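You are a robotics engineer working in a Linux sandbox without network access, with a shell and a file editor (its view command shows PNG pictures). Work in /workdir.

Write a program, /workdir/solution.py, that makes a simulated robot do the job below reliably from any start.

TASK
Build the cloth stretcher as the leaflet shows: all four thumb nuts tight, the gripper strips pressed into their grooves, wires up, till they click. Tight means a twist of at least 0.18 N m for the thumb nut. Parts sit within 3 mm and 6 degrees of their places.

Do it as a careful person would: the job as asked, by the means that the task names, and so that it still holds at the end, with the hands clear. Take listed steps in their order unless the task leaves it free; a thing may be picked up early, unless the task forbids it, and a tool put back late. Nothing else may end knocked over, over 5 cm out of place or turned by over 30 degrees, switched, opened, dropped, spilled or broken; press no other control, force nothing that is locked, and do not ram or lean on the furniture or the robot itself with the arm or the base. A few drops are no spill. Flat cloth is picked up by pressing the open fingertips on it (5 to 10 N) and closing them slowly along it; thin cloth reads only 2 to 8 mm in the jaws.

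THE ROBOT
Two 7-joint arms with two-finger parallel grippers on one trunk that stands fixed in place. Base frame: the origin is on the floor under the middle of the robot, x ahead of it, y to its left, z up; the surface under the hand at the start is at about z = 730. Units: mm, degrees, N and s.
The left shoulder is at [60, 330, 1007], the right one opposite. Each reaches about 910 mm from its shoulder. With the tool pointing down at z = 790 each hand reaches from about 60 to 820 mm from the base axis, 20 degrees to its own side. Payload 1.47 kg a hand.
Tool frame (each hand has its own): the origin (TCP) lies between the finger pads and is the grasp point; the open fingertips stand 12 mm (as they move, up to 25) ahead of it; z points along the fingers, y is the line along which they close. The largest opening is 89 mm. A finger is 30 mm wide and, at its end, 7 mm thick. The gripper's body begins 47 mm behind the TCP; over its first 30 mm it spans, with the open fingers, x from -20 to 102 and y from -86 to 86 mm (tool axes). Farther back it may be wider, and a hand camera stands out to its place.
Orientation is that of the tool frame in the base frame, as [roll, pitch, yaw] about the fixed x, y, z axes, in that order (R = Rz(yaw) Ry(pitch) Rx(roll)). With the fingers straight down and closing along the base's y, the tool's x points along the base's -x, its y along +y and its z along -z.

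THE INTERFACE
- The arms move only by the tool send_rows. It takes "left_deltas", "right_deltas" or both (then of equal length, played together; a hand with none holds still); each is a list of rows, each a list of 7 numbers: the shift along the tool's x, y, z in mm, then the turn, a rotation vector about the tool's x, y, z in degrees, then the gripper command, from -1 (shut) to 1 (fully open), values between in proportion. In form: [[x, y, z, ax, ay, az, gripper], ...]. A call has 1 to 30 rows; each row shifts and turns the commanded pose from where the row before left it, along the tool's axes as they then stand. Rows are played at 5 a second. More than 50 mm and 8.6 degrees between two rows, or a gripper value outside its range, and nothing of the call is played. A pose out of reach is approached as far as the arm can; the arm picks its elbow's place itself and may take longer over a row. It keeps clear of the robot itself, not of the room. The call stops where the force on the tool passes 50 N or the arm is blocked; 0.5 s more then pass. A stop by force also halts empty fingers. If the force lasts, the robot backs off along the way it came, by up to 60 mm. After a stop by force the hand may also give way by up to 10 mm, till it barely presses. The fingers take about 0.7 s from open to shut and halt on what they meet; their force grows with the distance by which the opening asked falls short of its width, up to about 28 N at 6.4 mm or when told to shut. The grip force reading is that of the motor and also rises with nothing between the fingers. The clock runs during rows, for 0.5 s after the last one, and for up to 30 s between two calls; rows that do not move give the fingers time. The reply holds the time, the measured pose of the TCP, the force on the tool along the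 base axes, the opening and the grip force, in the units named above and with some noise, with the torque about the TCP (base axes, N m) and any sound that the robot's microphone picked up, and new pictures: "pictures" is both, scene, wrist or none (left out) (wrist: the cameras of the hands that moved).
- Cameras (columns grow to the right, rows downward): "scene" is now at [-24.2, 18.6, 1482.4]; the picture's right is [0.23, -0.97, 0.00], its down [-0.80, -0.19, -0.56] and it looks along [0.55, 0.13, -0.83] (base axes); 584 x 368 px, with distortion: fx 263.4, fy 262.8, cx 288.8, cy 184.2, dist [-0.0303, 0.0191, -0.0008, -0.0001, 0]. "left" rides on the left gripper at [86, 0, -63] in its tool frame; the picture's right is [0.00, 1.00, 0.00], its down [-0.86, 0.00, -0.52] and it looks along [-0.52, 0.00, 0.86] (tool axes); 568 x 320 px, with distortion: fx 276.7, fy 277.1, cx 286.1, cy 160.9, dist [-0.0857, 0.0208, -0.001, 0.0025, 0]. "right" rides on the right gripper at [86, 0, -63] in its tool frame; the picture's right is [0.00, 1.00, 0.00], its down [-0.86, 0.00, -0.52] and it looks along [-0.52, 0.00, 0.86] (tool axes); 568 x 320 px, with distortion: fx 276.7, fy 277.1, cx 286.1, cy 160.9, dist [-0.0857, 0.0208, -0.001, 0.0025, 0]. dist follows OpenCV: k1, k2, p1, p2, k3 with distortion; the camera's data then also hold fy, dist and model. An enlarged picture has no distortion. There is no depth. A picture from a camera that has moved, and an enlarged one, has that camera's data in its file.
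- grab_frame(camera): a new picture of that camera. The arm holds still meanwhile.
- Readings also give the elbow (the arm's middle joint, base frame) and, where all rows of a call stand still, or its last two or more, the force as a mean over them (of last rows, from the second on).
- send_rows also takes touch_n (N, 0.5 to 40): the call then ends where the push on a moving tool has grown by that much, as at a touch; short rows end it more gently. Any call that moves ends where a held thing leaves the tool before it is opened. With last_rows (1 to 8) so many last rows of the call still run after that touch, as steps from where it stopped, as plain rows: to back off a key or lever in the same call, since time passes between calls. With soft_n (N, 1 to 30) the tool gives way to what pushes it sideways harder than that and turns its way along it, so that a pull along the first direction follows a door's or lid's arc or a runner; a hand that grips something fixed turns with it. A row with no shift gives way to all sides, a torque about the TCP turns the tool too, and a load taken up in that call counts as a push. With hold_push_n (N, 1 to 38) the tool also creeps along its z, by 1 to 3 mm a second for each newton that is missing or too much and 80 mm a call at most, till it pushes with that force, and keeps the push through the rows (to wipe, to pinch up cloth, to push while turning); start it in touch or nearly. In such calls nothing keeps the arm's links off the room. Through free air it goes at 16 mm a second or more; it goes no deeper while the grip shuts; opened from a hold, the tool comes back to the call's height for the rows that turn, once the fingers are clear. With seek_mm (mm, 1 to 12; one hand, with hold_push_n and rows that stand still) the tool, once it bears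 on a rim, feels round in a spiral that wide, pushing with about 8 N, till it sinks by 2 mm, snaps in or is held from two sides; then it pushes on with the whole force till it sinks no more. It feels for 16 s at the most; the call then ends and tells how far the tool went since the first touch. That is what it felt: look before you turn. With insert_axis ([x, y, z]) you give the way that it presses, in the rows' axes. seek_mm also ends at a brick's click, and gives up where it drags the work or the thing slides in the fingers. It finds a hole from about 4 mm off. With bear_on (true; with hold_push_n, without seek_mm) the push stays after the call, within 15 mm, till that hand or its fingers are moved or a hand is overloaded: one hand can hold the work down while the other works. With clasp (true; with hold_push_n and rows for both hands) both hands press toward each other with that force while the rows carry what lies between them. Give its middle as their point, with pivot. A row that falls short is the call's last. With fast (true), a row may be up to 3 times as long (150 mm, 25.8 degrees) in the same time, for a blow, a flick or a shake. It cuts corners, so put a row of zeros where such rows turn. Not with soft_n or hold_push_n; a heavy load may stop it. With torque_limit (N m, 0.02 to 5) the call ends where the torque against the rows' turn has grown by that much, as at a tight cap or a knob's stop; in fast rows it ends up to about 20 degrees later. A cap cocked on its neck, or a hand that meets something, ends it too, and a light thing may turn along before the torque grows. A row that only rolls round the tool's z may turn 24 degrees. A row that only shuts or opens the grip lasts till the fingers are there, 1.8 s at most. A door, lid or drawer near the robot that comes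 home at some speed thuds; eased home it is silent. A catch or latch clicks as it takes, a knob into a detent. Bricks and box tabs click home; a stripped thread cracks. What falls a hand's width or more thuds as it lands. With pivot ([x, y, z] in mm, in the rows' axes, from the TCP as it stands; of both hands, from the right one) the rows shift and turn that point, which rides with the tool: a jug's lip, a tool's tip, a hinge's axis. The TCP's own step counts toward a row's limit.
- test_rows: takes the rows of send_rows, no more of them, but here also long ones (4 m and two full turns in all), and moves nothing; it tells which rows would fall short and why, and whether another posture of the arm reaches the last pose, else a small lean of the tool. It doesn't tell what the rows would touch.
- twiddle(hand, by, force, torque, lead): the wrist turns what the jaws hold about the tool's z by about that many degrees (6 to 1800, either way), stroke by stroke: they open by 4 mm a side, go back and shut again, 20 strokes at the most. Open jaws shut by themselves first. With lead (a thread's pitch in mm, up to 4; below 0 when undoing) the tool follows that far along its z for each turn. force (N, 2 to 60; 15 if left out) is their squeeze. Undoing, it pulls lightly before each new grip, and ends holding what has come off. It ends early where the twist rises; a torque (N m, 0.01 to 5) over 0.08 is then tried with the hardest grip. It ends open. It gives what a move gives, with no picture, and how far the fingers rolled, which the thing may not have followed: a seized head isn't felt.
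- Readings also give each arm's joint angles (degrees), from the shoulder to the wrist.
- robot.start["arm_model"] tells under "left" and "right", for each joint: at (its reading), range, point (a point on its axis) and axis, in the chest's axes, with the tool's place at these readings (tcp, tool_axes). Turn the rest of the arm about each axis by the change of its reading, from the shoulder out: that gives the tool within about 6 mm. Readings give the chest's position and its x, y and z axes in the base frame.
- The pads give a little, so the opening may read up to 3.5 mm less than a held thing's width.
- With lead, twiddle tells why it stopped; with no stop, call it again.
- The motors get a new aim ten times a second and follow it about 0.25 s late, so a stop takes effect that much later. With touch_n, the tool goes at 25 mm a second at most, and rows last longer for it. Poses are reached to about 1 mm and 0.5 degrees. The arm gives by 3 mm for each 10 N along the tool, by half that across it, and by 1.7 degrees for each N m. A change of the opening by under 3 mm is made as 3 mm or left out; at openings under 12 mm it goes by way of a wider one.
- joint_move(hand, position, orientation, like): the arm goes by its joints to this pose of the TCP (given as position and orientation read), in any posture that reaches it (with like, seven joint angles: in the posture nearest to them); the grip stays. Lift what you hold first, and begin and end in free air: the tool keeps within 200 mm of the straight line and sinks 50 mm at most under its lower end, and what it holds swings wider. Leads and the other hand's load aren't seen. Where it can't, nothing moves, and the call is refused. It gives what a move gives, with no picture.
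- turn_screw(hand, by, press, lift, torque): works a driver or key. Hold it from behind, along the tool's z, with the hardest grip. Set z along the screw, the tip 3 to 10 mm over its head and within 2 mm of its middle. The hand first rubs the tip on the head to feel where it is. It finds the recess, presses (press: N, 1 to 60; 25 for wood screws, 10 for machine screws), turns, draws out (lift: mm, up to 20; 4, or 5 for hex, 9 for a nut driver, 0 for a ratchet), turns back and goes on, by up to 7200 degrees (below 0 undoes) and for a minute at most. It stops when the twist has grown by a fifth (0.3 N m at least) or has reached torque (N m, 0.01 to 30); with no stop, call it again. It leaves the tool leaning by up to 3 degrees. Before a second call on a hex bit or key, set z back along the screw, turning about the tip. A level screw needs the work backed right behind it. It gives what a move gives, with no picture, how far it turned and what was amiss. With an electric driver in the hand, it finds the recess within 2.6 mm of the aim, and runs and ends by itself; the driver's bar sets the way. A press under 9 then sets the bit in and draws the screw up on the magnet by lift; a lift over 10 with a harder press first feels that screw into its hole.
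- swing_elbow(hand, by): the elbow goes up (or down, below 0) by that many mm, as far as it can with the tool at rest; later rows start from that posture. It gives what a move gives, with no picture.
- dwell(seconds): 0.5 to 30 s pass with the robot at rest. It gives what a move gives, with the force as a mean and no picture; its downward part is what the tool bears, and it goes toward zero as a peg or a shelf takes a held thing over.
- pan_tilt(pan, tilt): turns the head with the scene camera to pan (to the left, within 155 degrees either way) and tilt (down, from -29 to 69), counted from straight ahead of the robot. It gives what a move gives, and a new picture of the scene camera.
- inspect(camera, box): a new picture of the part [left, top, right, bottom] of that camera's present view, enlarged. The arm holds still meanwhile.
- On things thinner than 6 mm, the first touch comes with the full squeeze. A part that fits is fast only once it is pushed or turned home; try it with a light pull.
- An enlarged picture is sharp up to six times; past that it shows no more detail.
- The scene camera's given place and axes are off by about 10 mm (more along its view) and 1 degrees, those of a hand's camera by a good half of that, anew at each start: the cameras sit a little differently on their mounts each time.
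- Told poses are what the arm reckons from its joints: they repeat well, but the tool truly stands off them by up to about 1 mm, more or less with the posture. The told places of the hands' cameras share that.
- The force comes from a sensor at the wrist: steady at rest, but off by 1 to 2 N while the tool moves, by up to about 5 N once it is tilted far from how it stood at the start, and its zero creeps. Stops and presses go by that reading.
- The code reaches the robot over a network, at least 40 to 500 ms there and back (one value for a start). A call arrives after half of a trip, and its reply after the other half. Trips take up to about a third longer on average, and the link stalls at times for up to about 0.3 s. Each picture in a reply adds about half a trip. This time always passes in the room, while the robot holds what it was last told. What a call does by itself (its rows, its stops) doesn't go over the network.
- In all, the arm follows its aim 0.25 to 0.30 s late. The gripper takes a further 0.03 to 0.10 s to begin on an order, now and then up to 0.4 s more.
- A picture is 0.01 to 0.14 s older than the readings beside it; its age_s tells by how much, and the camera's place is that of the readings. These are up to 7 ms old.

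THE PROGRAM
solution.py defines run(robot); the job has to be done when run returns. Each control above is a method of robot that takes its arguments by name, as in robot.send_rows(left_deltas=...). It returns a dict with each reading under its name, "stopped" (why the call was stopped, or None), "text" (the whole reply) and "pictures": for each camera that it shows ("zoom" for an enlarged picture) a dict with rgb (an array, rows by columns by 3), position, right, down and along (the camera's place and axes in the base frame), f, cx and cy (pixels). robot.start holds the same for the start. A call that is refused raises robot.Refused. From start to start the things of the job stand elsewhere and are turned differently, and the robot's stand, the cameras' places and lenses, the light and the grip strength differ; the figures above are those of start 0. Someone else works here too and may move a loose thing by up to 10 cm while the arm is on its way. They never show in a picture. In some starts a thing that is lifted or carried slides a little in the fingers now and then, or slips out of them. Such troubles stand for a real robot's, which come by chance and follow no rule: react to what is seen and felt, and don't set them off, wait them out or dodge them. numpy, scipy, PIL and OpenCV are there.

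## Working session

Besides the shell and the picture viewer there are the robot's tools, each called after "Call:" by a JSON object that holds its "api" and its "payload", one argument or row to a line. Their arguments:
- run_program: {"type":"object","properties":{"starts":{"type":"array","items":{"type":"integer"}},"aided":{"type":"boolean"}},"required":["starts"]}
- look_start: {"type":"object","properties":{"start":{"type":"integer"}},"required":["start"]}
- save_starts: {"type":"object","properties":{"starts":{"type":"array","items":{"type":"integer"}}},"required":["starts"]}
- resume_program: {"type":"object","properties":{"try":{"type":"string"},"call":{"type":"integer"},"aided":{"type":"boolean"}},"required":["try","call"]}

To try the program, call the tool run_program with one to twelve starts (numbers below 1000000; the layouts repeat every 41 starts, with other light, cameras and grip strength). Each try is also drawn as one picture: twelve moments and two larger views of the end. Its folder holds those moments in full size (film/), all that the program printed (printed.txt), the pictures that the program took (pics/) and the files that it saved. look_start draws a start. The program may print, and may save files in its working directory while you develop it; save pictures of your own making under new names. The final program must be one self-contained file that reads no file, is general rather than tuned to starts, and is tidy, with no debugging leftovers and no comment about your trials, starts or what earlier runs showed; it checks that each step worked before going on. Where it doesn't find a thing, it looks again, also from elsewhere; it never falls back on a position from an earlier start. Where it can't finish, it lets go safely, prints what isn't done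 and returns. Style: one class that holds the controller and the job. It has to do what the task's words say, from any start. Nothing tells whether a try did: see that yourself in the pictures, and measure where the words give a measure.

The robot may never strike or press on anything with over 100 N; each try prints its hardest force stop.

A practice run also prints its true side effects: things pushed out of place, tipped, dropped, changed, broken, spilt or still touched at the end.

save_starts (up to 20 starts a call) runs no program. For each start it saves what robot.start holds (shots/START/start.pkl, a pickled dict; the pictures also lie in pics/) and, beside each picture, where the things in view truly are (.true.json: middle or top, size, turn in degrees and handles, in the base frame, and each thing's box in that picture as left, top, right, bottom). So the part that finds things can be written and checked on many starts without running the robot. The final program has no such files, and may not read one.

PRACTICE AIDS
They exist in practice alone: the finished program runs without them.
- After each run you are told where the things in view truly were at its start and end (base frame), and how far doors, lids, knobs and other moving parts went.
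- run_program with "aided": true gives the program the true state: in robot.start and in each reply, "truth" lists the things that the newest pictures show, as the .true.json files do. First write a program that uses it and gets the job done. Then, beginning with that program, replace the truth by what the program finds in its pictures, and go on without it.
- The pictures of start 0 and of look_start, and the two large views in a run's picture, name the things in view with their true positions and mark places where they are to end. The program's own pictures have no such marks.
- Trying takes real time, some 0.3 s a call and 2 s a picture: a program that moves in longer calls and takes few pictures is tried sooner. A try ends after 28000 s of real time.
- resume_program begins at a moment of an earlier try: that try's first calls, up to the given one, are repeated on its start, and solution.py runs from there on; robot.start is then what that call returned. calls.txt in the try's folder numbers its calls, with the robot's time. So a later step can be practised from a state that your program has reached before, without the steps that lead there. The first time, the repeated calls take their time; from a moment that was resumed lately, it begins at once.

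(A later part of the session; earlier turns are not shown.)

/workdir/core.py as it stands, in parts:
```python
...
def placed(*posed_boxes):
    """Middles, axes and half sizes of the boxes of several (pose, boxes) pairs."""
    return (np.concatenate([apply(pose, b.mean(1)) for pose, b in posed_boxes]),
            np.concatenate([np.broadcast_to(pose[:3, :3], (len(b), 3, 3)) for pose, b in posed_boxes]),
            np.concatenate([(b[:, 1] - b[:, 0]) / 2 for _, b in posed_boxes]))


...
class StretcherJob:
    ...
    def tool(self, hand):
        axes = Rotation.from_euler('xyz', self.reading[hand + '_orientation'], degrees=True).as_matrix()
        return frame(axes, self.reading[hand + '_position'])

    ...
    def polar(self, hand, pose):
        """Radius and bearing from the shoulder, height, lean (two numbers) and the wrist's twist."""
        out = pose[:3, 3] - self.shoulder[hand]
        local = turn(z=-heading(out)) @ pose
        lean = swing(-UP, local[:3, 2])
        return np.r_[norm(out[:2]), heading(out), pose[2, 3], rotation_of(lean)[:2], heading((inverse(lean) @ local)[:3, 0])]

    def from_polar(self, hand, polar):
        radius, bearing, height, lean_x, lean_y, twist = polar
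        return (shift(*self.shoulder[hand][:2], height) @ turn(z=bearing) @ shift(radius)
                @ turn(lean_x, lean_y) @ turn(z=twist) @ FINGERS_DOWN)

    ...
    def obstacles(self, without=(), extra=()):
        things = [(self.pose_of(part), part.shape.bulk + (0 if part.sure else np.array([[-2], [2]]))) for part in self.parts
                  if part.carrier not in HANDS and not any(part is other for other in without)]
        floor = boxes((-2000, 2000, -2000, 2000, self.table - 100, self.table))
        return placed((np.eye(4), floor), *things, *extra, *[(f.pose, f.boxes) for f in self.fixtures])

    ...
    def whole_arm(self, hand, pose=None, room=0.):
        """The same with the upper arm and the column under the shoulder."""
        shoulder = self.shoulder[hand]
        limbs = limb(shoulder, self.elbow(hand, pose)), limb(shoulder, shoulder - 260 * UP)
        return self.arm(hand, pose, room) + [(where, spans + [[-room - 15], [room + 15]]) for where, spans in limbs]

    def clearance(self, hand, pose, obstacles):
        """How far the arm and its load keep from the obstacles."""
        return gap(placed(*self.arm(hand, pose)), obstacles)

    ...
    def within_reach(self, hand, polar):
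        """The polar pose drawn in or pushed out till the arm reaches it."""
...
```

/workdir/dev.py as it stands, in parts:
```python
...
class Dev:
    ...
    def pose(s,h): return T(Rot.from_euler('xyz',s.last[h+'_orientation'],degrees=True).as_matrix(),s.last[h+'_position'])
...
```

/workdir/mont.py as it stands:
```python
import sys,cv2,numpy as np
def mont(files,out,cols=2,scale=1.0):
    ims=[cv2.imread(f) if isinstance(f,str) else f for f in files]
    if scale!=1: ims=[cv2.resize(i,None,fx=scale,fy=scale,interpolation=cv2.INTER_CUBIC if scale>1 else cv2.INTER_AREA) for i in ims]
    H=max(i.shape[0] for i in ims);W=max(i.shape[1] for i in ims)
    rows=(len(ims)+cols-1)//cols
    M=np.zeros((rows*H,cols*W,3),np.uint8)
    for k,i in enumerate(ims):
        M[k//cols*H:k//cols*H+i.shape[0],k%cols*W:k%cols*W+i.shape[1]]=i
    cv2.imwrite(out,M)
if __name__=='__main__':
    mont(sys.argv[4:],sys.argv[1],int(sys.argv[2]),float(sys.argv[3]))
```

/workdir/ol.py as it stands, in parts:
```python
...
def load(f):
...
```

```bash
cd /workdir && python sm.py 027 | cut -c1-2600
```

```text
runs/027_start0 U U ASIDE brace PD  | cheek: U 6 p1 .92z-0.1  | cheek: 12 p9 p8  f-1 .91z0.0  | brace: 1 .93z0.4  | cross rail: 0 .98z0.2  | cross rail: U 1 .97z0.2  | side rail: 1 .96z0.1  | side rail: 21 p1 .95z0.1  | nut: 6 .86z6.4 TIGHTEN .91z6.2 tw1130 .88z2.7 tw1052T .90z-0.2  | nut: 6 .86z5.9 TIGHTEN .88z6.3 tw1140 .79z3.1 tw1038T .73z0.6  | nut: ASIDE nut PD 6 .94z6.1 TIGHTEN .91z6.1 tw1150 .94z2.8 tw1022T .86z-0.0  | nut: ASIDE nut PD 13 p12  f7 .93z6.5 TIGHTEN .83z6.3 tw1140 .91z3.1 tw1028T .82z0.2  | strip: 2 .99z1.4 PRESS .00z1.7 P:snap .96z1.0  | strip: U 5 p5  f2 .93z1.4 PRESS .95z1.4 P:snap .94z0.9  | strip: 2 .00z1.6 PRESS .95z1.9 P:snap .99z1.5  | strip: 3 .88z1.4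 PRESS .93z1.2 P:snap .97z0.3 END cpu 126.99 real 1168.48
runs/027_start1 U U U ASIDE brace PD  | cheek: -0 .96z-0.1  | cheek: 11 p-0 .95z-0.1  | brace: 18 p17  f1 .93z0.1  | cross rail: U U 0 .96z0.1  | cross rail: 1 .96z-0.1  | side rail: U !!the fingers met something beside the side rail!!  | side rail: 0 .97z-0.2  | side rail: 11 p-0 .95z-0.1  | nut: U 6 .94z6.2 TIGHTEN .86z6.1 tw1160 .85z2.8 tw1005T .83z0.2  | nut: 4 .88z6.0 TIGHTEN .88z5.9 tw1140 .87z2.6 tw1037T .80z0.0  | nut: U U !!the left hand does not reach its goal!!  | nut: U U 11 p6 .82z6.8 TIGHTEN .89z7.1 tw1120 .89z4.1 tw1065T .88z1.2  | nut: U !!the left hand does not reach its goal!!  | nut: 6 .90z5.5 TIGHTEN .84z5.7 tw1140 .82z2.4 tw1043T .83z-0.4  | strip: 2 .94z0.7 PRESS .93z1.7 P:snap .98z1.1  | strip: 3 .98z1.0 PRESS .98z1.5 P:snap .97z0.9  | strip: 5 p5  f1 .89z1.3 PRESS .96z1.5 P:snap .89z1.2  | strip: 6 p6  f3 p5 (ool went since the first touch: [0.9, -0.4, -2.9]) f1 .77z1.3 PRESS .84z1.2 P:snap .80z1.2 END cpu 144.20 real 1306.14
runs/027_start11 U U ASIDE brace PD  | cheek: U 0 .93z-0.2  | cheek: 10 p-0 .93z0.3  | brace: 0 .95z0.2  | cross rail: 0 .96z0.2  | cross rail: 0 .97z-0.2  | side rail: 0 .94z0.2  | side rail: 10 p5 p0 .91z-0.1  | nut: <311 heard: thud | stopped in row 15 (left hand): the held thing > !!the nut slipped out of the fingers!!  | nut: 11 p6 .78z5.4 TIGHTEN .83z5.7 tw1150 .90z3.1 tw1025T .77z0.2  | nut: ASIDE nut PD 7 .95z6.2 TIGHTEN .90z6.1 tw1140 .89z2.7 tw1047T .84z-0.1  | nut: U ASIDE nut PD 6 .89z6.1 TIGHTEN .91z6.6 tw1130 .87z3.2 tw1041T .88z0.5  | nut: U !!no nut lies where one was seen!!  | nut: !!no nut lies where one was seen!!  | nut: U !!no nut lies where one was seen!!  | nut: !!no nut lies where one was seen!!  | nut: U !!no nut lies where one was seen!!  | nut: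 !!no nut lies where one was seen!!  | nut: !!no nut lies where one was seen!!  | nut: !!no nut lies where one was seen!!  | nut: U !!no nut lies where one was seen!!  | nut: !!no nut lies where one was seen!!  | nut: !!no nut lies where one was seen!! END cpu 226.47 real 1123.56
runs/027_start12 U U ASIDE brace PD  | cheek: U 0 .91z-0.1  | cheek: 12 p1 .96z0.5  | brace: 22 p0 .95z0.6  | cross rail: 1 .98z0.2  | cross rail: -0 .95z0.1  | side rail: 0 .94z0.2  | side rail: 5 p-0 .92z-0.3  | nut: 6 .91z6.2 TIGHTEN .84z6.1 tw1130 .86z2.6 tw1051T .81z-0.0  | nut: 12 p11  f6 .88z6.3 TIGHTEN .83z6.4 tw1140 .85z2.7 tw1048T .77z0.0  | nut: ASIDE nut PD 6 .91z6.1 TIGHTEN .94z6.1 tw1140 .91z2.8 tw1022T .92z-0.1  | nut: ASIDE nut PD 6 .92z6.4 TIGHTEN .88z6.3 tw1140 .89z3.0 tw1036T .82z0.2  | strip: 3 p1 .94z1.2 PRESS .97z0.8 P:snap .94z1.6  | strip: 6 p2 .89z1.5 PRESS .88z1.5 P:snap .81z1.0  | strip: 4 .97z1.3 PRESS .92z1.2 P:snap .00z0.8  | strip: U 2 .98z1.2 PRESS .95z1.3 P:snap .97z1.2 END cpu 132.82 real 1303.63
runs/027_start5 U U ASIDE brace U PD  | cheek: 1 .94z-0.2  | cheek: 10 p0 .93z-0.1  | brace: 15 p0 .96z0.4 SLIDE [-55. 0.]  | cross rail: U 1 .94z0.1  | cross rail: ASIDE cross rail !!there is no way to take the cross rail to its place!!  | cross rail: ASIDE cross rail !!there is no way to take the cross rail to its place!!  | cross rail: U ASIDE cross rail !!there is no way to take the cross rail to its place!!  | cross rail: ASIDE cross rail !!there is no way to take the cross rail to its place!!  | cross rail: U ASIDE cross rail !!there is no way to take the cross rail to its place!!  | cross rail: ASIDE cross rail !!there is no way to take the cross rail to its place!!  | cross rail: U ASIDE cross rail !!there is no way to take the cross rail to its place!!  | cross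 rail: ASIDE cross rail !!there is no way to take the cross rail to its place!!  | cross rail: U ASIDE cross rail !!there is no way to take the cross rail to its place!!  | cross rail: ASIDE cross rail !!there is no way to take the cross rail to its place!!  | cross rail: U ASIDE cross rail !!there is no way to take the cross rail to its place!!  | cross rail: ASIDE cross rail !!there is no way to take the cross rail to its place!! END cpu 139.01 real 482.30
runs/027_start7 U U ASIDE side rail PD ASIDE brace PD  | cheek: U -0 .94z-0.1  | cheek: 0 .90z0.1  | brace: !!the brace is no longer where it was!!  | brace: 18 p1 .94z-0.1  | cross rail: U -1 .96z-0.3  | cross rail: 0 .93z0.1  | side rail: <273 stopped in row 6 (left hand): the held thing left the tool; > !!the side rail slipped out of the fingers!!  | side rail: 7 p-0 .94z0.4  | side rail: -0 .96z-0.4  | nut: 6 .89z5.6 TIGHTEN .85z5.7 tw1160 .86z2.5 tw1028T .81z-0.3  | nut: ASIDE nut U !!the left hand does not reach its goal!!  | nut: U ASIDE nut PD U 6 .92z6.1 TIGHTEN .86z6.1 tw1160 .83z2.6 tw1020T .83z0.0  | nut: ASIDE nut PD 6 .87z5.8 TIGHTEN .81z6.3 tw1130 .80z3.1 tw1035T .80z0.3  | nut: ASIDE nut PD U 6 .85z5.7 TIGHTEN .84z5.8 tw1120 .83z2.5 tw1050T .86z-0.3  | strip: U <611  the arm would meet the other arm; short by 5.0 mm and 16.0 > <612  the arm would meet the other arm; short by 2.0 mm and 6.0 d> U <613  the arm would meet the other arm; short by 17.0 mm and 0.0 > 1 .98z1.2 PRESS .96z1.7 P:snap .94z0.4  | strip: 4 p2 .94z1.3 PRESS .86z1.6 P:snap .88z0.9  | strip: 1 .00z1.4 PRESS .99z1.6 P:snap .93z1.0  | strip: 5 p3 .94z1.5 PRESS .90z1.0 P:snap .96z0.8 END cpu 155.61 real 1270.08
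runs/027_start8 U U U ASIDE brace PD  | cheek: 0 .91z0.1  | cheek: 11 p9 p8  f0 .95z0.2  | brace: 15 p14 (ool went since the first touch: [-5.2, 1.0, -0.8]) f-1 .89z0.6  | cross rail: 0 .97z0.3  | cross rail: U 0 .93z-0.1  | side rail: 1 .96z0.0  | side rail: 9 p5 p0 .87z-0.3  | nut: U 6 .87z5.8 TIGHTEN .83z6.3 tw1120 .82z3.4 tw1053T .84z0.5  | nut: 11 p11 (ool went since the first touch: [0.7, -2.8, -0.9]) f5 .81z6.5 TIGHTEN .89z6.3 tw1150 .87z2.6 tw1019T .78z0.1  | nut: 11 p12  f7 .85z5.7 TIGHTEN .82z5.9 tw1180 .78z1.5 tw949T .89z-0.7  | nut: ASIDE nut PD U 13 p12  f5 .88z0.4 !!the nut does not sit in its place!! ASIDE strip  | nut: ASIDE nut !!the nut is no longer where it was!! ASIDE strip  | nut: U <624  the arm would meet the robot's body; short by 16.0 mm and 0> ASIDE nut !!there is no way to take the nut to its place!! ASIDE strip  | nut: U <673  the arm would meet the robot's body; short by 16.0 mm and 0> <676  the arm would meet the robot's body; short by 8.0 mm and 5.> <677  the arm would meet the robot's body; short by 7.0 mm and 4.> !!the left hand does not reach its goal!!  | nut: ASIDE nut !!the nut is no longer where it was!!  | nut: ASIDE nut !!the nut is no longer where it was!!  | nut: ASIDE nut !!the nut is no longer where it was!!  | nut: ASIDE nut U !!the nut is no longer where it was!! ASIDE strip  | nut: <917  the arm would meet the robot's body; short by 2.0 mm and 5.> <918  the arm would meet the robot's body; short by 3.0 mm and 7.> U <919  the arm would meet the robot's body; short by 22.0 mm and 0> ASIDE nut !!the nut is no longer where it was!! ASIDE strip  | nut: U ASIDE nut !!there is no way to take the nut to its place!!  | nut: ASIDE nut !!the fingers did not close well on the nut!!  | nut: ASIDE nut <1081  the arm would meet the robot's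 body; short by 6.0 mm and 0.> <1082  the arm would meet the robot's body; short by 5.0 mm and 0.> !!the fingers did not close well on the nut!! U <1088  the arm would meet the robot's body; short by 25.0 mm and 0> END cpu 297.92 real 1444.13
runs/027_start9 U U ASIDE brace PD ASIDE strip PD ASIDE nut PD U ASIDE nut !!the fingers did not close well on the nut!!  | cheek: U 0 .91z0.1  | cheek: 8 p9 (tool went since the first touch: [0.2, 0.8, -5.2]) f3 p8 (ol went since the first touch: [-2.6, -0.5, -4.4]) f4 p4 12 p10  f-1 .95z-0.5  | brace: 1 .87z0.8 SLIDE [-30. -15.] U  | cross rail: 0 .96z0.8  | cross rail: 0 .97z-0.2  | side rail: 1 .93z0.3  | side rail: U 10 p5 p5 8 p-0 .93z0.4  | nut: 12 p6 .91z6.3 TIGHTEN .85z6.5 tw1130 .85z3.4 tw1040T .82z0.5  | nut: ASIDE nut PD 7 .85z6.2 TIGHTEN .83z6.3 tw1150 .86z3.2 tw1062T .82z0.3  | nut: 9 p5 .85z5.9 TIGHTEN .82z6.2 tw1150 .89z3.1 tw1037T .84z0.4 <596  the arm would meet the other arm; short by 22.0 mm and 2.0 > <597  the arm would meet the other arm; short by 21.0 mm and 2.0 > U <598  the arm would meet the other arm; short by 16.0 mm and 0.0 > <601  the arm would meet the other arm; short by 21.0 mm and 2.0 > U <602  the arm would meet the other arm; short by 16.0 mm and 0.0 > <605  the arm would meet the other arm; short by 23.0 mm and 2.0 > !!the left hand does not reach its goal!!  | nut: U U 6 .85z6.2 TIGHTEN .86z5.8 tw1140 .78z2.5 tw1052T .83z0.1  | strip: 2 .99z1.7 PRESS .89z2.1 P:snap .90z1.8  | strip: ASIDE strip ROLL !!the strip is no longer where it was!!  | strip: 6 p2 .90z1.6 PRESS .98z1.1 P:snap .85z1.2  | strip: 5 p2 .99z1.4 PRESS .91z2.3 P:snap .96z1.4  | strip: U !!no strip lies where one was seen!!  | strip: !!no strip lies where one was seen!!  | strip: U !!no strip lies where one was seen!!  | strip: U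 !!no strip lies where one was seen!!  | strip: U ASIDE strip ROLL U PD U U 2 .95z1.7 PRESS .00z1.5 P:snap .91z1.2 END cpu 230.14 real 1569.93
```

```bash
cd /workdir && grep -n "" runs/027_start8/log.txt | awk -F'[: ]' '$2>=500 && $2<=640' | cut -c1-330 | head -70; ls runs/027_start8/ov | awk -F_ '$1>=540 && $1<=600' | tr '\n' ' '
```

```text
222:502 t1189 sight {share=0.90 count=143} part [ 1.91 0.67 -1.59 -0.06 2.17 -0.19] base [0.18 0.65 0.07] ends [[ 0.96 1.54 25.05] [ 0.94 1.56 24.15]] tilt 0.09 -2.25 sh 0.87 1.00 0.63 0.69 0.91 0.99 0.00 0.79 0.00 0.00 0.00
223:505 t1196  > send_rows {'touch_n': 4} stopped in row 6 (right hand): the force on the tool changed by as much as was asked; the commanded pose now lies on the row's line, as far along as the tool got
224:505 t1196 insert 0 12.53 [[-3.93 -2.5 12.58] [-3.93 -2.49 12.47]] [[-3.32 -2.16] [-3.33 -2.17]] [ 0.1 0.1 0.3 0. -0.01 0. ] aim
225:507 t1196 sight {share=0.92 count=144} part [-0.2 0.06 0.24 0.01 -0.11 -0. ] base [-0.15 0.04 0. ] ends [[-3.72 -2.52 12.77] [-3.72 -2.52 12.69]] tilt 0.22 -1.81 sh 0.89 1.00 0.84 0.84 0.91 0.80 0.00 0.79 0.00 0.00 0.00
226:509 t1200  > send_rows {'touch_n': 7} stopped in row 5 (right hand): the force on the tool changed by as much as was asked; the commanded pose now lies on the row's line, as far along as the tool got
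227:509 t1200 insert 1 12.33 [[-4.81 -1.9 12.36] [-4.81 -1.9 12.31]] [[-2.6 -1.63] [-2.61 -1.64]] [-0.2 -1.3 2.6 -0.05 0.01 -0.01] push
228:511 t1200 sight {share=0.90 count=143} part [-0.08 0.04 0.16 0. -0.28 -0. ] base [-0.14 -0.2 -0.03] ends [[-5.02 -1.97 12.19] [-5.02 -1.95 12.25]] tilt 0.20 -1.61 sh 0.97 1.00 0.88 0.86 0.90 0.81 0.00 0.82 0.00 0.00 0.00
229:512 t1208  > send_rows {'hold_push_n': 8, 'seek_mm': 3, 'insert_axis': [0.04361938736533601, -0.0052309803540469026, 0.999034526876028]} the right tool went since the first touch: [-3.2, 8.2, -7.0] | stopped in row 5 (right hand): it sank and bears again, or is held from two sides; the commanded pose is now the measured one
230:512 t1208 insert 2 5.26 [[-10.54 -9.35 5.22] [-10.54 -9.38 5.31]] [[-2.27 -1.41] [-2.28 -1.43]] [-0.2 0.2 2. -0.02 0. 0. ] feel
231:514 t1208 sight {share=0.86 count=144} part [-0.12 0.07 0.24 0.01 -0.46 -0. ] base [-0.6 0.54 -0.05] ends [[-10.38 -8.68 5.66] [-10.38 -8.68 5.93]] tilt 0.34 -0.29 sh 0.97 0.95 0.83 0.89 0.89 0.78 0.71 0.86 0.00 0.00 0.00
232:518 t1213 sight {share=0.88 count=181} part [-3.12 1.41 -5.56 0.06 0.57 -0.66] base [-0.37 -0.35 -0. ] ends [[ -9.9 -11.92 0.04] [ -9.91 -12.22 0.43]] tilt 0.16 -0.07 sh 0.88 0.94 0.75 0.73 0.83 0.96 0.77 0.89 0.70 0.00 0.00 0.87
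233:518 t1213 confirm {share=0.88 count=181} [[ -9.9 -11.92 0.04] [ -9.91 -12.22 0.43]]
234:518 t1213 TROUBLE the nut does not sit in its place
235:530 t1220 seated? nut {share=0.41 count=97} 0.38
236:530 t1220 stock 3.24 st[ 489 -298]0.99 st[ 454 -345]0.97 st[ 391 -486]0.89 st[ 203 -247]0.52 3
237:534 t1236 identify {kind=strip pose=[ 210.89 -220.57  729.88   -0.     -0.     88.07] tint=0.99} {share=0.94 count=201} tilt 0.00
238:538 t1246 identify {kind=strip pose=[ 210.9  -221.33  730.11   -0.     -0.     88.09] tint=1.00} {share=0.89 count=181} tilt 0.00
239:538 t1246 ASIDE strip
240:538 t1246 way_down cpu 0.17
241:538 t1246 aside False
242:538 t1246 room cpu 5.15
243:538 t1246 ADD nut cpu 104.10 real 932.67
244:548 t1252 seated? nut {share=0.34 count=97} 0.36
245:548 t1252 stock 3.25 st[ 490 -299]0.99 st[ 454 -345]0.97 st[ 388 -484]0.78 st[ 203 -248]0.47 3
246:568 t1280 identify {kind=nut pose=[176.74 180.47 742.04  43.63  36.71  84.77] tint=0.51} {share=0.61 count=189} tilt 51.48
247:572 t1287 identify {kind=nut pose=[176.91 169.3  742.99  70.16  68.38  65.72] tint=0.82} {share=0.74 count=123} tilt 90.76
248:572 t1287 ASIDE nut
249:572 t1287 way_down cpu 0.50
250:572 t1287 take nut {hand=right grasp={tool=[ -0.47  18.66  16.82  84.74  86.91 -55.83] cost=1.64} opening=40.00 cost=1.85}
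251:575 t1299 TROUBLE the nut is no longer where it was
252:587 t1307 seated? nut {share=0.32 count=97} 0.38
253:587 t1307 stock 3.87 st[ 489 -298]0.99 st[ 454 -345]0.97 st[ 389 -485]0.76 st[ 203 -248]0.54 3
254:591 t1323 identify {kind=strip pose=[ 210.98 -221.24  730.15   -0.     -0.     88.07] tint=0.98} {share=0.91 count=201} tilt 0.00
255:595 t1334 identify {kind=strip pose=[ 210.84 -221.17  730.09   -0.      0.     88.15] tint=0.99} {share=0.89 count=181} tilt 0.00
256:595 t1334 ASIDE strip
257:595 t1334 way_down cpu 0.16
258:595 t1334 aside False
259:595 t1334 room cpu 5.36
260:595 t1334 ADD nut cpu 126.60 real 992.70
261:605 t1339 seated? nut {share=0.37 count=97} 0.38
262:605 t1339 stock 3.78 st[ 489 -298]1.00 st[ 454 -345]0.93 st[ 388 -484]0.78 st[ 200 -216]0.53 3
263:623 t1366 UNWIND left (74.20 -68.50 -60.00 173.90 -29.60 85.50 -119.60)
264:624 t1368  > send_rows {} left hand out of reach, approached as far as the arm can: row 1 (row 1: the arm would meet the robot's body; short by 16.0 mm and 0.0 degrees)
265:628 t1376 identify {kind=nut pose=[ 77.78 252.44 742.56 -18.21  71.29 157.34] tint=1.00} {share=0.58 count=184} tilt 50.04
266:628 t1376 ASIDE nut
267:628 t1376 way_down cpu 0.04
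268:628 t1376 aside False
269:628 t1376 TROUBLE there is no way to take the nut to its place
270:640 t1384 seated? nut {share=0.33 count=97} 0.38
271:640 t1384 stock 3.32 st[ 490 -299]0.99 st[ 454 -345]0.98 st[ 391 -485]0.86 st[ 201 -216]0.56 3
0548_stock_0.jpg 0548_stock_1.jpg 0548_stock_2.jpg 0548_stock_3.jpg 0548_stock_4.jpg 0548_stock_5.jpg 0548_stock_6.jpg 0548_stock_7.jpg 0568_id_0.jpg 0568_id_1.jpg 0572_id_0.jpg 0572_id_1.jpg 0587_stock_0.jpg 0587_stock_1.jpg 0587_stock_2.jpg 0587_stock_3.jpg 0587_stock_4.jpg 0587_stock_5.jpg 0587_stock_6.jpg 0587_stock_7.jpg 0591_id_0.jpg 0591_id_1.jpg 0595_id_0.jpg 0595_id_1.jpg 
```

```bash
cd /workdir && sed -n 205,222p runs/027_start8/log.txt | cut -c1-300; python mont.py /tmp/a.png 2 1.0 runs/027_start8/ov/0502_sight_*.jpg runs/027_start8/ov/0514_sight_*.jpg; ls runs/027_start8/ov/0502* runs/027_start8/ov/0514*
```

```text
466 t1114 room cpu 0.00
466 t1114 ADD nut cpu 83.18 real 833.81
470 t1123 identify {kind=nut pose=[ 502.24 -461.72  736.71   47.92   -2.59    1.09] tint=0.96} {share=0.93 count=200} tilt 47.99
470 t1123 ASIDE nut
470 t1123 way_down cpu 0.68
470 t1123 take nut {hand=right grasp={tool=[  0.67  10.44  29.97 117.96 110.63 -25.06] cost=2.04} opening=40.00 cost=2.04}
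477 t1134 feel {share=0.56 count=87} moved [-0.11 -0.01 -0.09 0. 0.01 -0. ]
477 t1134 taken w 24.00
477 t1134 put_down right [251.86 115.74 738.02   0.01   0.01  89.87]
479 t1140 feel {share=0.63 count=88} moved [-0.82 0.07 -0.55 0.05 -0.1 -0.03]
481 t1144  > send_rows {'touch_n': 3} stopped in row 5 (right hand): the force on the tool changed by as much as was asked; the commanded pose now lies on the row's line, as far along as the tool got
483 t1148 aside True
486 t1157 UNWIND left (8.40 -52.90 62.30 164.80 37.80 49.40 43.40)
491 t1167 identify {kind=nut pose=[251.64 115.03 738.53  -0.     0.    -0.15] tint=0.84} {share=0.90 count=171} tilt 0.00
491 t1167 take nut {hand=right grasp={tool=[ -0.    -0.    31.75  46.35 173.93   0.  ] cost=0.80} opening=40.00 cost=2.16}
499 t1184 feel {share=0.71 count=95} moved [-1.54 0.15 -0.13 0.03 0.47 -0. ]
499 t1184 taken w 25.90
502 t1189 sight {share=0.90 count=143} part [ 1.91 0.67 -1.59 -0.06 2.17 -0.19] base [0.18 0.65 0.07] ends [[ 0.96 1.54 25.05] [ 0.94 1.56 24.15]] tilt 0.09 -2.25 sh 0.87 1.00 0.63 0.69 0.91 0.99 0.00 0.79 0.00 0.00 0.00
runs/027_start8/ov/0502_sight_0.jpg
runs/027_start8/ov/0502_sight_1.jpg
runs/027_start8/ov/0514_sight_0.jpg
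runs/027_start8/ov/0514_sight_1.jpg
```

View /tmp/a.png

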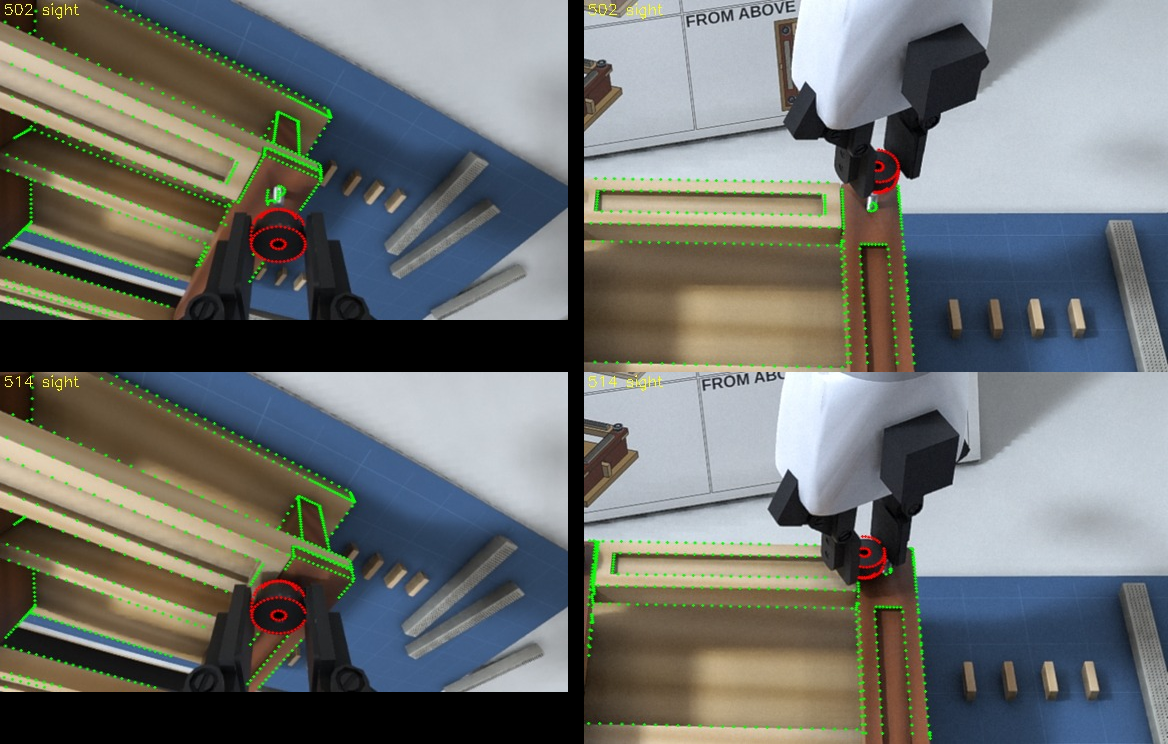

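```bash
cd /workdir && cat > ctx.sh <<'EOF'
#!/bin/bash
# ctx.sh RUN_startS from to
awk -v a=$2 -v b=$3 '$1>=a && $1<=b' runs/$1/log.txt | sed 's/the commanded pose now lies.*//; s/stopped in row/row/; s/the force on the tool changed by as much as was asked/TOUCH/' | cut -c1-${4:-260}
echo -- joints; awk -v a=$2 -v b=$3 '$1>=a && $1<=b' runs/$1/joints.txt | sed 's/  */ /g' | cut -c1-170
EOF
chmod +x ctx.sh; grep -n TROUBLE runs/027_start1/log.txt runs/027_start9/log.txt runs/027_start7/log.txt | cut -c1-150; ./ctx.sh 027_start9 585 612
```

```text
runs/027_start1/log.txt:97:255 t358 TROUBLE the fingers met something beside the side rail
runs/027_start1/log.txt:178:442 t892 TROUBLE the left hand does not reach its goal
runs/027_start1/log.txt:213:514 t1135 TROUBLE the left hand does not reach its goal
runs/027_start9/log.txt:41:107 t192 TROUBLE the fingers did not close well on the nut
runs/027_start9/log.txt:268:605 t1360 TROUBLE the left hand does not reach its goal
runs/027_start9/log.txt:323:729 t1668 TROUBLE the strip is no longer where it was
runs/027_start9/log.txt:380:857 t1839 TROUBLE no strip lies where one was seen
runs/027_start9/log.txt:388:887 t1869 TROUBLE no strip lies where one was seen
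runs/027_start9/log.txt:395:907 t1898 TROUBLE no strip lies where one was seen
runs/027_start9/log.txt:404:935 t1930 TROUBLE no strip lies where one was seen
runs/027_start7/log.txt:57:147 t214 TROUBLE the brace is no longer where it was
runs/027_start7/log.txt:107:273 t389 TROUBLE the side rail slipped out of the fingers
runs/027_start7/log.txt:167:401 t691 TROUBLE the left hand does not reach its goal
587 t1252 sight {share=0.89 count=91} part [ 0.11 -0.14 0.17 -0.02 0.06 -0. ] base [ 0.01 0.24 -0.01] ends [[-0.08 -0.16 3.12] [-0.08 -0.16 3.1 ]] tilt -1.94 0.62 sh 0.87 0.82 0.88 0.83 0.92 0.94 0.89 0.00 0.00 0.82 0.89
587 t1252 confirm {share=0.89 count=91} [[-0.08 -0.16 3.12] [-0.08 -0.16 3.1 ]]
590 t1327  > twiddle {'hand': 'right', 'by': 1200, 'force': 15, 'torque': 0.3, 'lead': 1.0} fingers rolled: 1037.0 | strokes: 8 | stopped: the twist at the wrist rose to the torque asked for
594 t1331 sight {share=0.84 count=91} part [-0.01 -0.32 0.12 0.09 0.03 0. ] base [-0.48 0.22 0.01] ends [[-0.29 -0.12 0.34] [-0.29 -0.12 0.37]] tilt -3.98 1.68 sh 0.88 0.75 0.86 0.75 0.96 0.92 0.86 0.00 0.00 0.87 0.84
594 t1331 confirm {share=0.84 count=91} [[-0.29 -0.12 0.34] [-0.29 -0.12 0.37]]
596 t1342  > send_rows {'fast': True} left hand out of reach, approached as far as the arm can: row 16 (row 16: the arm would meet the other arm; short by 22.0 mm and 2.0 degrees)
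597 t1342  > send_rows {'fast': True} left hand out of reach, approached as far as the arm can: row 1 (row 1: the arm would meet the other arm; short by 21.0 mm and 2.0 degrees)
597 t1342 UNWIND left (16.70 16.60 43.50 117.10 -52.70 35.60 73.20)
598 t1343  > send_rows {} left hand out of reach, approached as far as the arm can: row 1 (row 1: the arm would meet the other arm; short by 16.0 mm and 0.0 degrees)
601 t1352  > send_rows {'fast': True} left hand out of reach, approached as far as the arm can: row 16 (row 16: the arm would meet the other arm; short by 21.0 mm and 2.0 degrees)
601 t1352 UNWIND left (8.50 20.30 53.30 116.10 -58.60 39.20 76.90)
602 t1353  > send_rows {} left hand out of reach, approached as far as the arm can: row 1 (row 1: the arm would meet the other arm; short by 16.0 mm and 0.0 degrees)
605 t1360  > send_rows {'fast': True} left hand out of reach, approached as far as the arm can: row 16 (row 16: the arm would meet the other arm; short by 23.0 mm and 2.0 degrees)
605 t1360 TROUBLE the left hand does not reach its goal
-- joints
585 right [-99.5 -58.4 121.2 63.8 47.5 80.6 -95.4] 1137.0 [664.95 49.93 884.98 0. 0. 75. ] 105 [ 0.93 -0. ]
592 right [-98.8 -59.3 119.2 64.1 49.4 81.2 -96.5] 1135.1 [664.71 49.9 884.94 0. 0. 75. ] 110 [ 0.93 -0. ]
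595 right [-127.7 -55.2 49.8 132.5 38.7 90.2 -38.5] 1202.1 [ 330. -55. 1018.47 0. 0. 0. ] 249 [ 0.96 -0. ]
608 left [-56. -28.8 0.9 135.4 0.3 73.6 -0.4] 1289.1 [ 330. 55. 1018.47 0. 0. -0. ] 2 [ 0.96 -0. ]
```

```bash
cd /workdir && ./ctx.sh 027_start1 425 445;  ./ctx.sh 027_start1 505 515; ./ctx.sh 027_start7 392 402;  ./ctx.sh 027_start7 602 616; ./ctx.sh 027_start1 240 256
```

```text
426 t865  > twiddle {'hand': 'left', 'by': 1200, 'force': 15, 'torque': 0.3, 'lead': 1.0} fingers rolled: 1037.0 | strokes: 8 | stopped: the twist at the wrist rose to the torque asked for
430 t868 sight {share=0.80 count=165} part [ 0.95 0.04 -0. 0. 0.14 0. ] base [-0.03 -0.02 -0.04] ends [[ 0.52 -0.8 0.01] [ 0.52 -0.8 -0.02]] tilt 0.07 -0.04 sh 0.78 0.65 0.59 0.77 0.85 0.36 0.82 0.00 0.00 0.80
430 t868 confirm {share=0.80 count=165} [[ 0.52 -0.8 0.01] [ 0.52 -0.8 -0.02]]
430 t868 room cpu 0.00
430 t868 ADD nut cpu 77.65 real 617.89
433 t876 UNWIND right (-23.20 -57.00 71.80 166.30 28.60 63.00 99.10)
438 t884 identify {kind=nut pose=[ 260.75 -331.37  729.9     0.      0.      0.27] tint=0.88} {share=0.88 count=150} tilt 0.00
438 t884 take nut {hand=left grasp={tool=[ -0.     0.    27.25 180.    -0.42   0.  ] cost=0.00} opening=40.00 cost=1.25}
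439 t888 UNWIND left (-15.00 -34.90 -31.60 134.60 -17.70 76.90 17.20)
442 t892 TROUBLE the left hand does not reach its goal
-- joints
428 left [30.6 25.6 -0.3 96.3 0.3 58.3 74.7] 1248.9 [580.98 -30.3 886.16 0. 0. 75. ] 1 [ 0.85 -0. ]
431 left [-15. -34.9 -31.7 134.6 -17.7 76.8 17.2] 1272.9 [ 330. 55. 1019.77 0. 0. -0. ] 108 [ 0.96 -0. ]
432 right [-23.2 -57. 71.8 166.3 28.6 63. 99.1] 1180.0 [ 204.19 12.01 834.44 -30.3 7.3 -102.62] 270 [ 0.81 -0.34]
437 right [-44.7 -32.8 33.5 163.5 25.6 61.9 68.5] 1276.9 [218.59 -7.88 838.69 7.25 12.51 -94.01] 84 [0.83 0.09]
439 right [-54.1 -29. -0.8 135.3 -0.4 73.8 0.7] 1289.0 [ 330. -55. 1019.77 0. 0. 0. ] 3 [ 0.96 -0. ]
506 t1120 sight {share=0.88 count=123} part [ 0.37 -0.24 0.07 0.04 0.13 0. ] base [-0.32 0. 0.05] ends [[-0.43 -0.05 1.14] [-0.43 -0.05 1.2 ]] tilt 0.38 2.00 sh 0.91 0.89 0.61 0.84 1.00 0.85 0.92 0.83 0.00 0.84 0.88
506 t1120 confirm {share=0.88 count=123} [[-0.43 -0.05 1.14] [-0.43 -0.05 1.2 ]]
506 t1120 room cpu 0.00
506 t1120 ADD nut cpu 95.16 real 788.72
510 t1127 identify {kind=nut pose=[ 261.2  -331.82  729.96    0.     -0.      0.06] tint=1.00} {share=0.95 count=151} tilt 0.00
510 t1127 take nut {hand=left grasp={tool=[   0.      0.     27.25   -0.1  -180.      0.  ] cost=0.00} opening=40.00 cost=2.37}
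511 t1132 UNWIND left (-64.70 -29.40 8.10 135.20 4.10 74.00 -3.90)
514 t1135 TROUBLE the left hand does not reach its goal
-- joints
507 right [ -14.6 -28.9 -24.9 167.6 16.6 57.9 -135.6] 1287.0 [206.92 -12.55 834.65 30.59 5.98 101.97] 76 [0.8 0.35]
509 right [ 0.7 -27.2 15.8 163.7 -1.2 56.7 -100.5] 1290.9 [220.98 8.39 837.1 -9.41 13.14 106.71] 42 [ 0.83 -0.12]
511 right [-56.8 -29. 1.3 135.4 0.9 73.6 -0.9] 1289.1 [ 330. -55. 1019.77 0. 0. 0. ] 3 [ 0.96 -0. ]
393 t675 sight {share=0.81 count=123} part [ 0.1 -0.01 -0.27 0. 0.01 0. ] base [-0.66 -0.31 0.08] ends [[-0.05 0.09 -0.27] [-0.05 0.09 -0.27]] tilt 0.00 -0.07 sh 0.67 0.00 0.73 0.80 0.98 0.00 0.00 0.94 0.80
393 t675 confirm {share=0.81 count=123} [[-0.05 0.09 -0.27] [-0.05 0.09 -0.27]]
393 t675 room cpu 0.01
393 t675 ADD nut cpu 82.92 real 511.56
397 t682 identify {kind=nut pose=[ 320.65 -202.66  734.44   24.67  -22.19  -88.23] tint=0.98} {share=0.88 count=179} tilt 29.90
397 t682 ASIDE nut
397 t682 way_down cpu 1.12
397 t682 take nut {hand=left grasp={tool=[ -0.45   7.78  30.88 114.01 120.71 -17.96] cost=1.46} opening=40.00 cost=1.64}
398 t688 UNWIND left (-60.20 -28.90 4.30 135.00 2.20 74.10 -2.10)
401 t691 TROUBLE the left hand does not reach its goal
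-- joints
394 right [ -14.5 -20.6 12.5 160.1 42.4 57.2 -133.5] 1298.9 [279.54 18.38 849.18 31.17 -3.73 82.98] 26 [0.66 0.47]
396 right [ -0.7 -39.3 43.7 165.6 28.3 45.9 -115.7] 1258.1 [275.93 33.57 850.25 -5.71 -2.6 98.29] 133 [ 0.66 -0.1 ]
398 right [-86.8 -32.5 25.4 134.8 13.7 75.8 -13.3] 1279.9 [ 330. -55. 1020.14 0. 0. 0. ] 81 [ 0.96 -0. ]
605 t1391 sight {share=0.86 count=137} part [ 0.17 0.36 -0.33 0.01 -0.02 0. ] base [-0.12 0.19 -0. ] ends [[ 0.22 -0.33 -0.33] [ 0.22 -0.33 -0.33]] tilt 0.00 -0.06 sh 0.86 0.00 0.98 0.00 0.00 0.90 0.00 0.92 0.00 0.00 0.00 0.86
605 t1391 confirm {share=0.86 count=137} [[ 0.22 -0.33 -0.33] [ 0.22 -0.33 -0.33]]
605 t1391 room cpu 0.00
605 t1391 ADD strip cpu 127.11 real 1023.54
605 t1391 UNWIND left (-63.30 -52.80 90.60 115.70 55.70 74.30 37.00)
611 t1407  > send_rows {'fast': True} left hand out of reach, approached as far as the arm can: row 10 (row 10: the arm would meet the other arm; short by 5.0 mm and 16.0 degrees)
612 t1408  > send_rows {'fast': True} left hand out of reach, approached as far as the arm can: row 1 (row 1: the arm would meet the other arm; short by 2.0 mm and 6.0 degrees)
612 t1408 UNWIND left (24.40 53.00 71.50 83.70 -61.40 76.80 -57.20)
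613 t1409  > send_rows {} left hand out of reach, approached as far as the arm can: row 1 (row 1: the arm would meet the other arm; short by 17.0 mm and 0.0 degrees)
-- joints
602 left [-63.3 -52.8 90.6 115.7 55.7 74.3 37. ] 1184.1 [488.2 -44.16 886.29 0. 0. 75. ] 233 [ 0.78 -0. ]
609 left [ 41.6 41.7 46.6 81. -63.7 73.2 100.3] 1202.0 [664.43 -64.54 930.73 27.98 -14.26 62.82] 96 [0.68 0.5 ]
616 left [ 34.1 39. 48.3 86.1 -37.6 64.1 -92.5] 1213.0 [ 632.64 -68.1 912.82 4.65 -6.82 -114.83] 96 [0.82 0.09]
241 t329 sight {share=0.96 count=848} part [ 0.73 0.44 -0.09 0.02 0.33 -0.05] base [-0.12 -0.3 -0.03] ends [[-0.44 0.82 -0.06] [-0.44 0.64 -0.12]] tilt -0.14 0.04 sh 1.00 0.93 0.97 0.91 0.90 0.95
241 t329 confirm {share=0.96 count=848} [[-0.44 0.82 -0.06] [-0.44 0.64 -0.12]]
241 t329 room cpu 0.18
241 t329 ADD side rail cpu 39.09 real 278.63
246 t339 identify {kind=side rail pose=[347.46 267.73 737.54   0.     0.    90.  ] tint=0.95} {share=0.98 count=608} tilt 0.00
246 t339 take side rail {hand=left grasp={tool=[  0.     0.    30.15 180.     0.    -0.  ] cost=0.40} opening=50.00 cost=0.40}
247 t344 UNWIND left (-159.70 57.00 129.70 131.70 -40.10 92.40 40.30)
254 t356  > send_rows {'touch_n': 7} row 5 (left hand): TOUCH; 
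255 t358 TROUBLE the fingers met something beside the side rail
-- joints
242 left [-159.8 57.1 129.7 131.8 -40.1 92.4 40.3] 1194.2 [ 330. 55. 1019.77 0. 0. -0. ] 261 [ 0.96 -0. ]
243 right [ 61.3 34.5 10.1 79. -24.2 61.3 76.3] 1219.2 [662.2 63.91 926.11 -14.69 -8.94 -60.21] 24 [ 0.82 -0.27]
245 right [42.9 49.8 20.8 57.1 -4.1 72.4 41.5] 1159.0 [691.02 57.74 907.9 11.88 -3.13 -41.92] 26 [0.93 0.21]
247 right [-30.8 -31.2 -19.7 135.4 -10.3 74.7 9.7] 1283.1 [ 330. -55. 1019.77 0. 0. 0. ] 61 [ 0.96 -0. ]
251 left [-32.9 -27.5 50.1 161.4 32.5 41.7 78.3] 1281.9 [294.05 -12.25 822.7 -0. 0. 102.25] 105 [ 0.59 -0. ]
```

```bash
cd /workdir && cat ol.py; ls runs/027_start{1,7}/st/*travel*; cat > t12.py <<'EOF'
from ol import *
for f in sorted(glob.glob('runs/027_start[17]/st/*travel*')):
    j,V=load(f)[:2];hand,goal=j.failed
    print(f,hand,j.polar(hand,goal),j.polar(hand,j.tool(hand)))
    oth=j.whole_arm(OTHER[hand],room=10)
    a,b=j.polar(hand,j.aim[hand]),j.polar(hand,goal)
    for h in (b[2],b[2]+100,b[2]+200):
      print(' h',h)
      for s in (.6,.7,.8,.9,1):
        p=a+(b-a)*s;p[2]=h;pose=j.from_polar(hand,j.within_reach(hand,p))
        print('  ',s,pose[:3,3],[[round(gap(placed(x),placed(y))) for y in oth] for x in j.arm(hand,pose)],round(j.clearance(hand,pose,j.obstacles())))
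EOF
python t12.py
```

```text
"""offline helpers for st/*.pkl"""
import sys,glob,pickle
sys.path.insert(0,'/workdir')
from devjob import *
class R: Refused=Exception
def load(f):
    d=f.rsplit('/st/',1)[0]
    st,V,_=pickle.load(open(f,'rb'))
    fs=sorted(glob.glob(d+'/st/*stock.pkl'))
    r=R();r.start=pickle.load(open(fs[0],'rb'))[2] if fs else pickle.load(open('/workdir/shots/0/start.pkl','rb'))
    j=StretcherJob(r);vars(j).update(st);j.note=lambda*a:print(*[fmt(x) for x in a])
    for p in j.parts+[j.mat]: p.shape=SHAPES[p.kind]
    for x in j.fixtures:
        if x.boxes.shape==LEAFLET.shape and np.allclose(x.boxes,LEAFLET): x.boxes=LEAFLET
    for v in V:
        if not hasattr(v,'limbs'): v.limbs=[]
    return j,V
def crop(j,v,parts,point,half=14,size=420):
    cam=j.camera_of(v);c=project(v.picture,apply(inverse(cam),point[None]))[0]
    sc=v.picture['f']/apply(inverse(cam),point)[2];k=size/(2*half*sc)
    M=np.array([[k,0,size/2-k*c[0]],[0,k,size/2-k*c[1]]])
    im=cv2.warpAffine(np.ascontiguousarray(v.picture['rgb'][...,::-1]),M,(size,size),flags=cv2.INTER_CUBIC)
    im=(255*(im/255.)**.7).astype(np.uint8)
    for p in parts:
        P,_,cam=j.visible(v,p,j.bystanders(parts))
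        for u in project(v.picture,apply(inverse(cam),P)):
            u=M@np.r_[u,1];cv2.circle(im,tuple(int(a) for a in u*16),24,(0,0,255) if p.carrier in HANDS else(0,255,0),-1,cv2.LINE_AA,4)
    return im
def sheet(ims,cols,out):
    while len(ims)%cols: ims.append(0*ims[0])
    cv2.imwrite(out,np.vstack([np.hstack(ims[i:i+cols]) for i in range(0,len(ims),cols)]))
def settool(j,h,T):
    j.reading[h+'_position']=T[:3,3].tolist();j.reading[h+'_orientation']=Rotation.from_matrix(T[:3,:3]).as_euler('xyz',degrees=True).tolist()
runs/027_start1/st/0442_travel.pkl
runs/027_start1/st/0514_travel.pkl
runs/027_start7/st/0401_travel.pkl
runs/027_start1/st/0442_travel.pkl left [691.23 -73.13 812.15   0.     0.    73.13] [ 330.27   54.99 1019.7     0.2     0.      0.01]
 h 812.1523245137389
   0.6 [567.58 126.28 812.15] [[60, 60, 60, 60], [60, 60, 60, 60]] 7
   0.7 [539.43  -1.72 812.15] [[60, 60, 60, 60], [60, 60, 60, 60]] -15
   0.8 [ 478.3  -126.35  812.15] [[60, 60, 60, 60], [60, 60, 60, 60]] -15
   0.9 [ 384.55 -239.06  812.15] [[60, 60, 60, 60], [60, 60, 60, 60]] -4
   1 [ 260.75 -331.37  812.15] [[60, 60, 60, 60], [60, 60, 60, 60]] 44
 h 912.1523245137389
   0.6 [567.58 126.28 912.15] [[60, 60, 60, 60], [60, 60, 60, 60]] 40
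   0.7 [539.43  -1.72 912.15] [[60, 60, 60, 60], [60, 60, 60, 60]] 40
   0.8 [ 478.3  -126.35  912.15] [[60, 60, 60, 60], [60, 60, 60, 60]] 55
   0.9 [ 384.55 -239.06  912.15] [[60, 60, 60, 60], [60, 60, 60, 60]] 41
   1 [ 260.75 -331.37  912.15] [[60, 45, 60, 60], [60, 60, 60, 60]] 60
 h 1012.1523245137389
   0.6 [ 567.58  126.28 1012.15] [[60, 60, 60, 60], [60, 60, 60, 60]] 60
   0.7 [ 539.43   -1.72 1012.15] [[60, 60, 60, 60], [60, 60, 60, 60]] 60
   0.8 [ 478.3  -126.35 1012.15] [[60, 60, 60, 60], [60, 60, 60, 60]] 60
   0.9 [ 384.55 -239.06 1012.15] [[60, 60, 60, 60], [60, 60, 60, 60]] 60
   1 [ 252.91 -305.53 1012.15] [[60, 13, 60, 60], [60, 49, 60, 60]] 60
runs/027_start1/st/0514_travel.pkl left [ 691.8   -73.1   812.21    0.      0.   -106.9 ] [ 329.72   54.94 1019.8     0.      0.     -0.04]
 h 812.2085803293529
   0.6 [567.66 126.22 812.21] [[60, 60, 60, 60], [60, 60, 60, 60]] 21
   0.7 [539.62  -1.79 812.21] [[60, 60, 60, 60], [60, 60, 60, 60]] -14
   0.8 [ 478.61 -126.5   812.21] [[60, 60, 60, 60], [60, 60, 60, 60]] -11
   0.9 [ 384.95 -239.35  812.21] [[60, 60, 60, 60], [60, 60, 60, 60]] -4
   1 [ 261.2  -331.82  812.21] [[60, 60, 51, 17], [60, 60, 58, 60]] 45
 h 912.2085803293529
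   0.6 [567.66 126.22 912.21] [[60, 60, 60, 60], [60, 60, 60, 60]] 55
   0.7 [539.62  -1.79 912.21] [[60, 60, 60, 60], [60, 60, 60, 60]] 40
   0.8 [ 478.61 -126.5   912.21] [[60, 60, 60, 60], [60, 60, 60, 60]] 52
   0.9 [ 384.95 -239.35  912.21] [[60, 60, 60, 60], [60, 60, 60, 60]] 42
   1 [ 261.2  -331.82  912.21] [[60, 43, 13, 17], [60, 60, 60, 60]] 60
 h 1012.2085803293529
   0.6 [ 567.66  126.22 1012.21] [[60, 60, 60, 60], [60, 60, 60, 60]] 60
   0.7 [ 539.62   -1.79 1012.21] [[60, 60, 60, 60], [60, 60, 60, 60]] 60
   0.8 [ 478.61 -126.5  1012.21] [[60, 60, 60, 60], [60, 60, 60, 60]] 60
   0.9 [ 384.95 -239.35 1012.21] [[60, 60, 60, 60], [60, 60, 60, 60]] 60
   1 [ 252.48 -303.12 1012.21] [[60, 11, 18, 38], [60, 47, 60, 60]] 60
runs/027_start7/st/0401_travel.pkl left [585.42 -65.74 818.89  11.17  -4.39  68.54] [ 330.46   55.03 1019.7     0.      0.2    -0.13]
 h 818.8861969365488
   0.6 [521.35 185.32 818.89] [[60, 60, 60, 60], [60, 60, 60, 60]] -11
   0.7 [503.03  79.44 818.89] [[60, 60, 60, 60], [60, 60, 60, 60]] -1
   0.8 [459.84 -24.62 818.89] [[60, 60, 60, 60], [60, 60, 60, 60]] -17
   0.9 [ 391.86 -120.95  818.89] [[60, 60, 60, 60], [60, 60, 60, 60]] 28
   1 [ 300.6  -203.63  818.89] [[60, 60, 43, 60], [60, 60, 48, 60]] 45
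 h 918.8861969365488
   0.6 [521.35 185.32 918.89] [[60, 60, 60, 60], [60, 60, 60, 60]] 58
   0.7 [503.03  79.44 918.89] [[60, 60, 60, 60], [60, 60, 60, 60]] 58
   0.8 [459.84 -24.62 918.89] [[60, 60, 60, 60], [60, 60, 60, 60]] 51
   0.9 [ 391.86 -120.95  918.89] [[60, 60, 60, 60], [60, 60, 60, 60]] 60
   1 [ 300.6  -203.63  918.89] [[60, 45, 35, 60], [60, 56, 28, 60]] 60
 h 1018.8861969365488
   0.6 [ 521.35  185.32 1018.89] [[60, 60, 60, 60], [60, 60, 60, 60]] 60
   0.7 [ 503.03   79.44 1018.89] [[60, 60, 60, 60], [60, 60, 60, 60]] 60
   0.8 [ 459.84  -24.62 1018.89] [[60, 60, 60, 60], [60, 60, 60, 60]] 60
   0.9 [ 391.86 -120.95 1018.89] [[60, 60, 60, 60], [60, 60, 60, 60]] 60
   1 [ 300.6  -203.63 1018.89] [[60, 11, 32, 60], [60, 41, 22, 60]] 60
```

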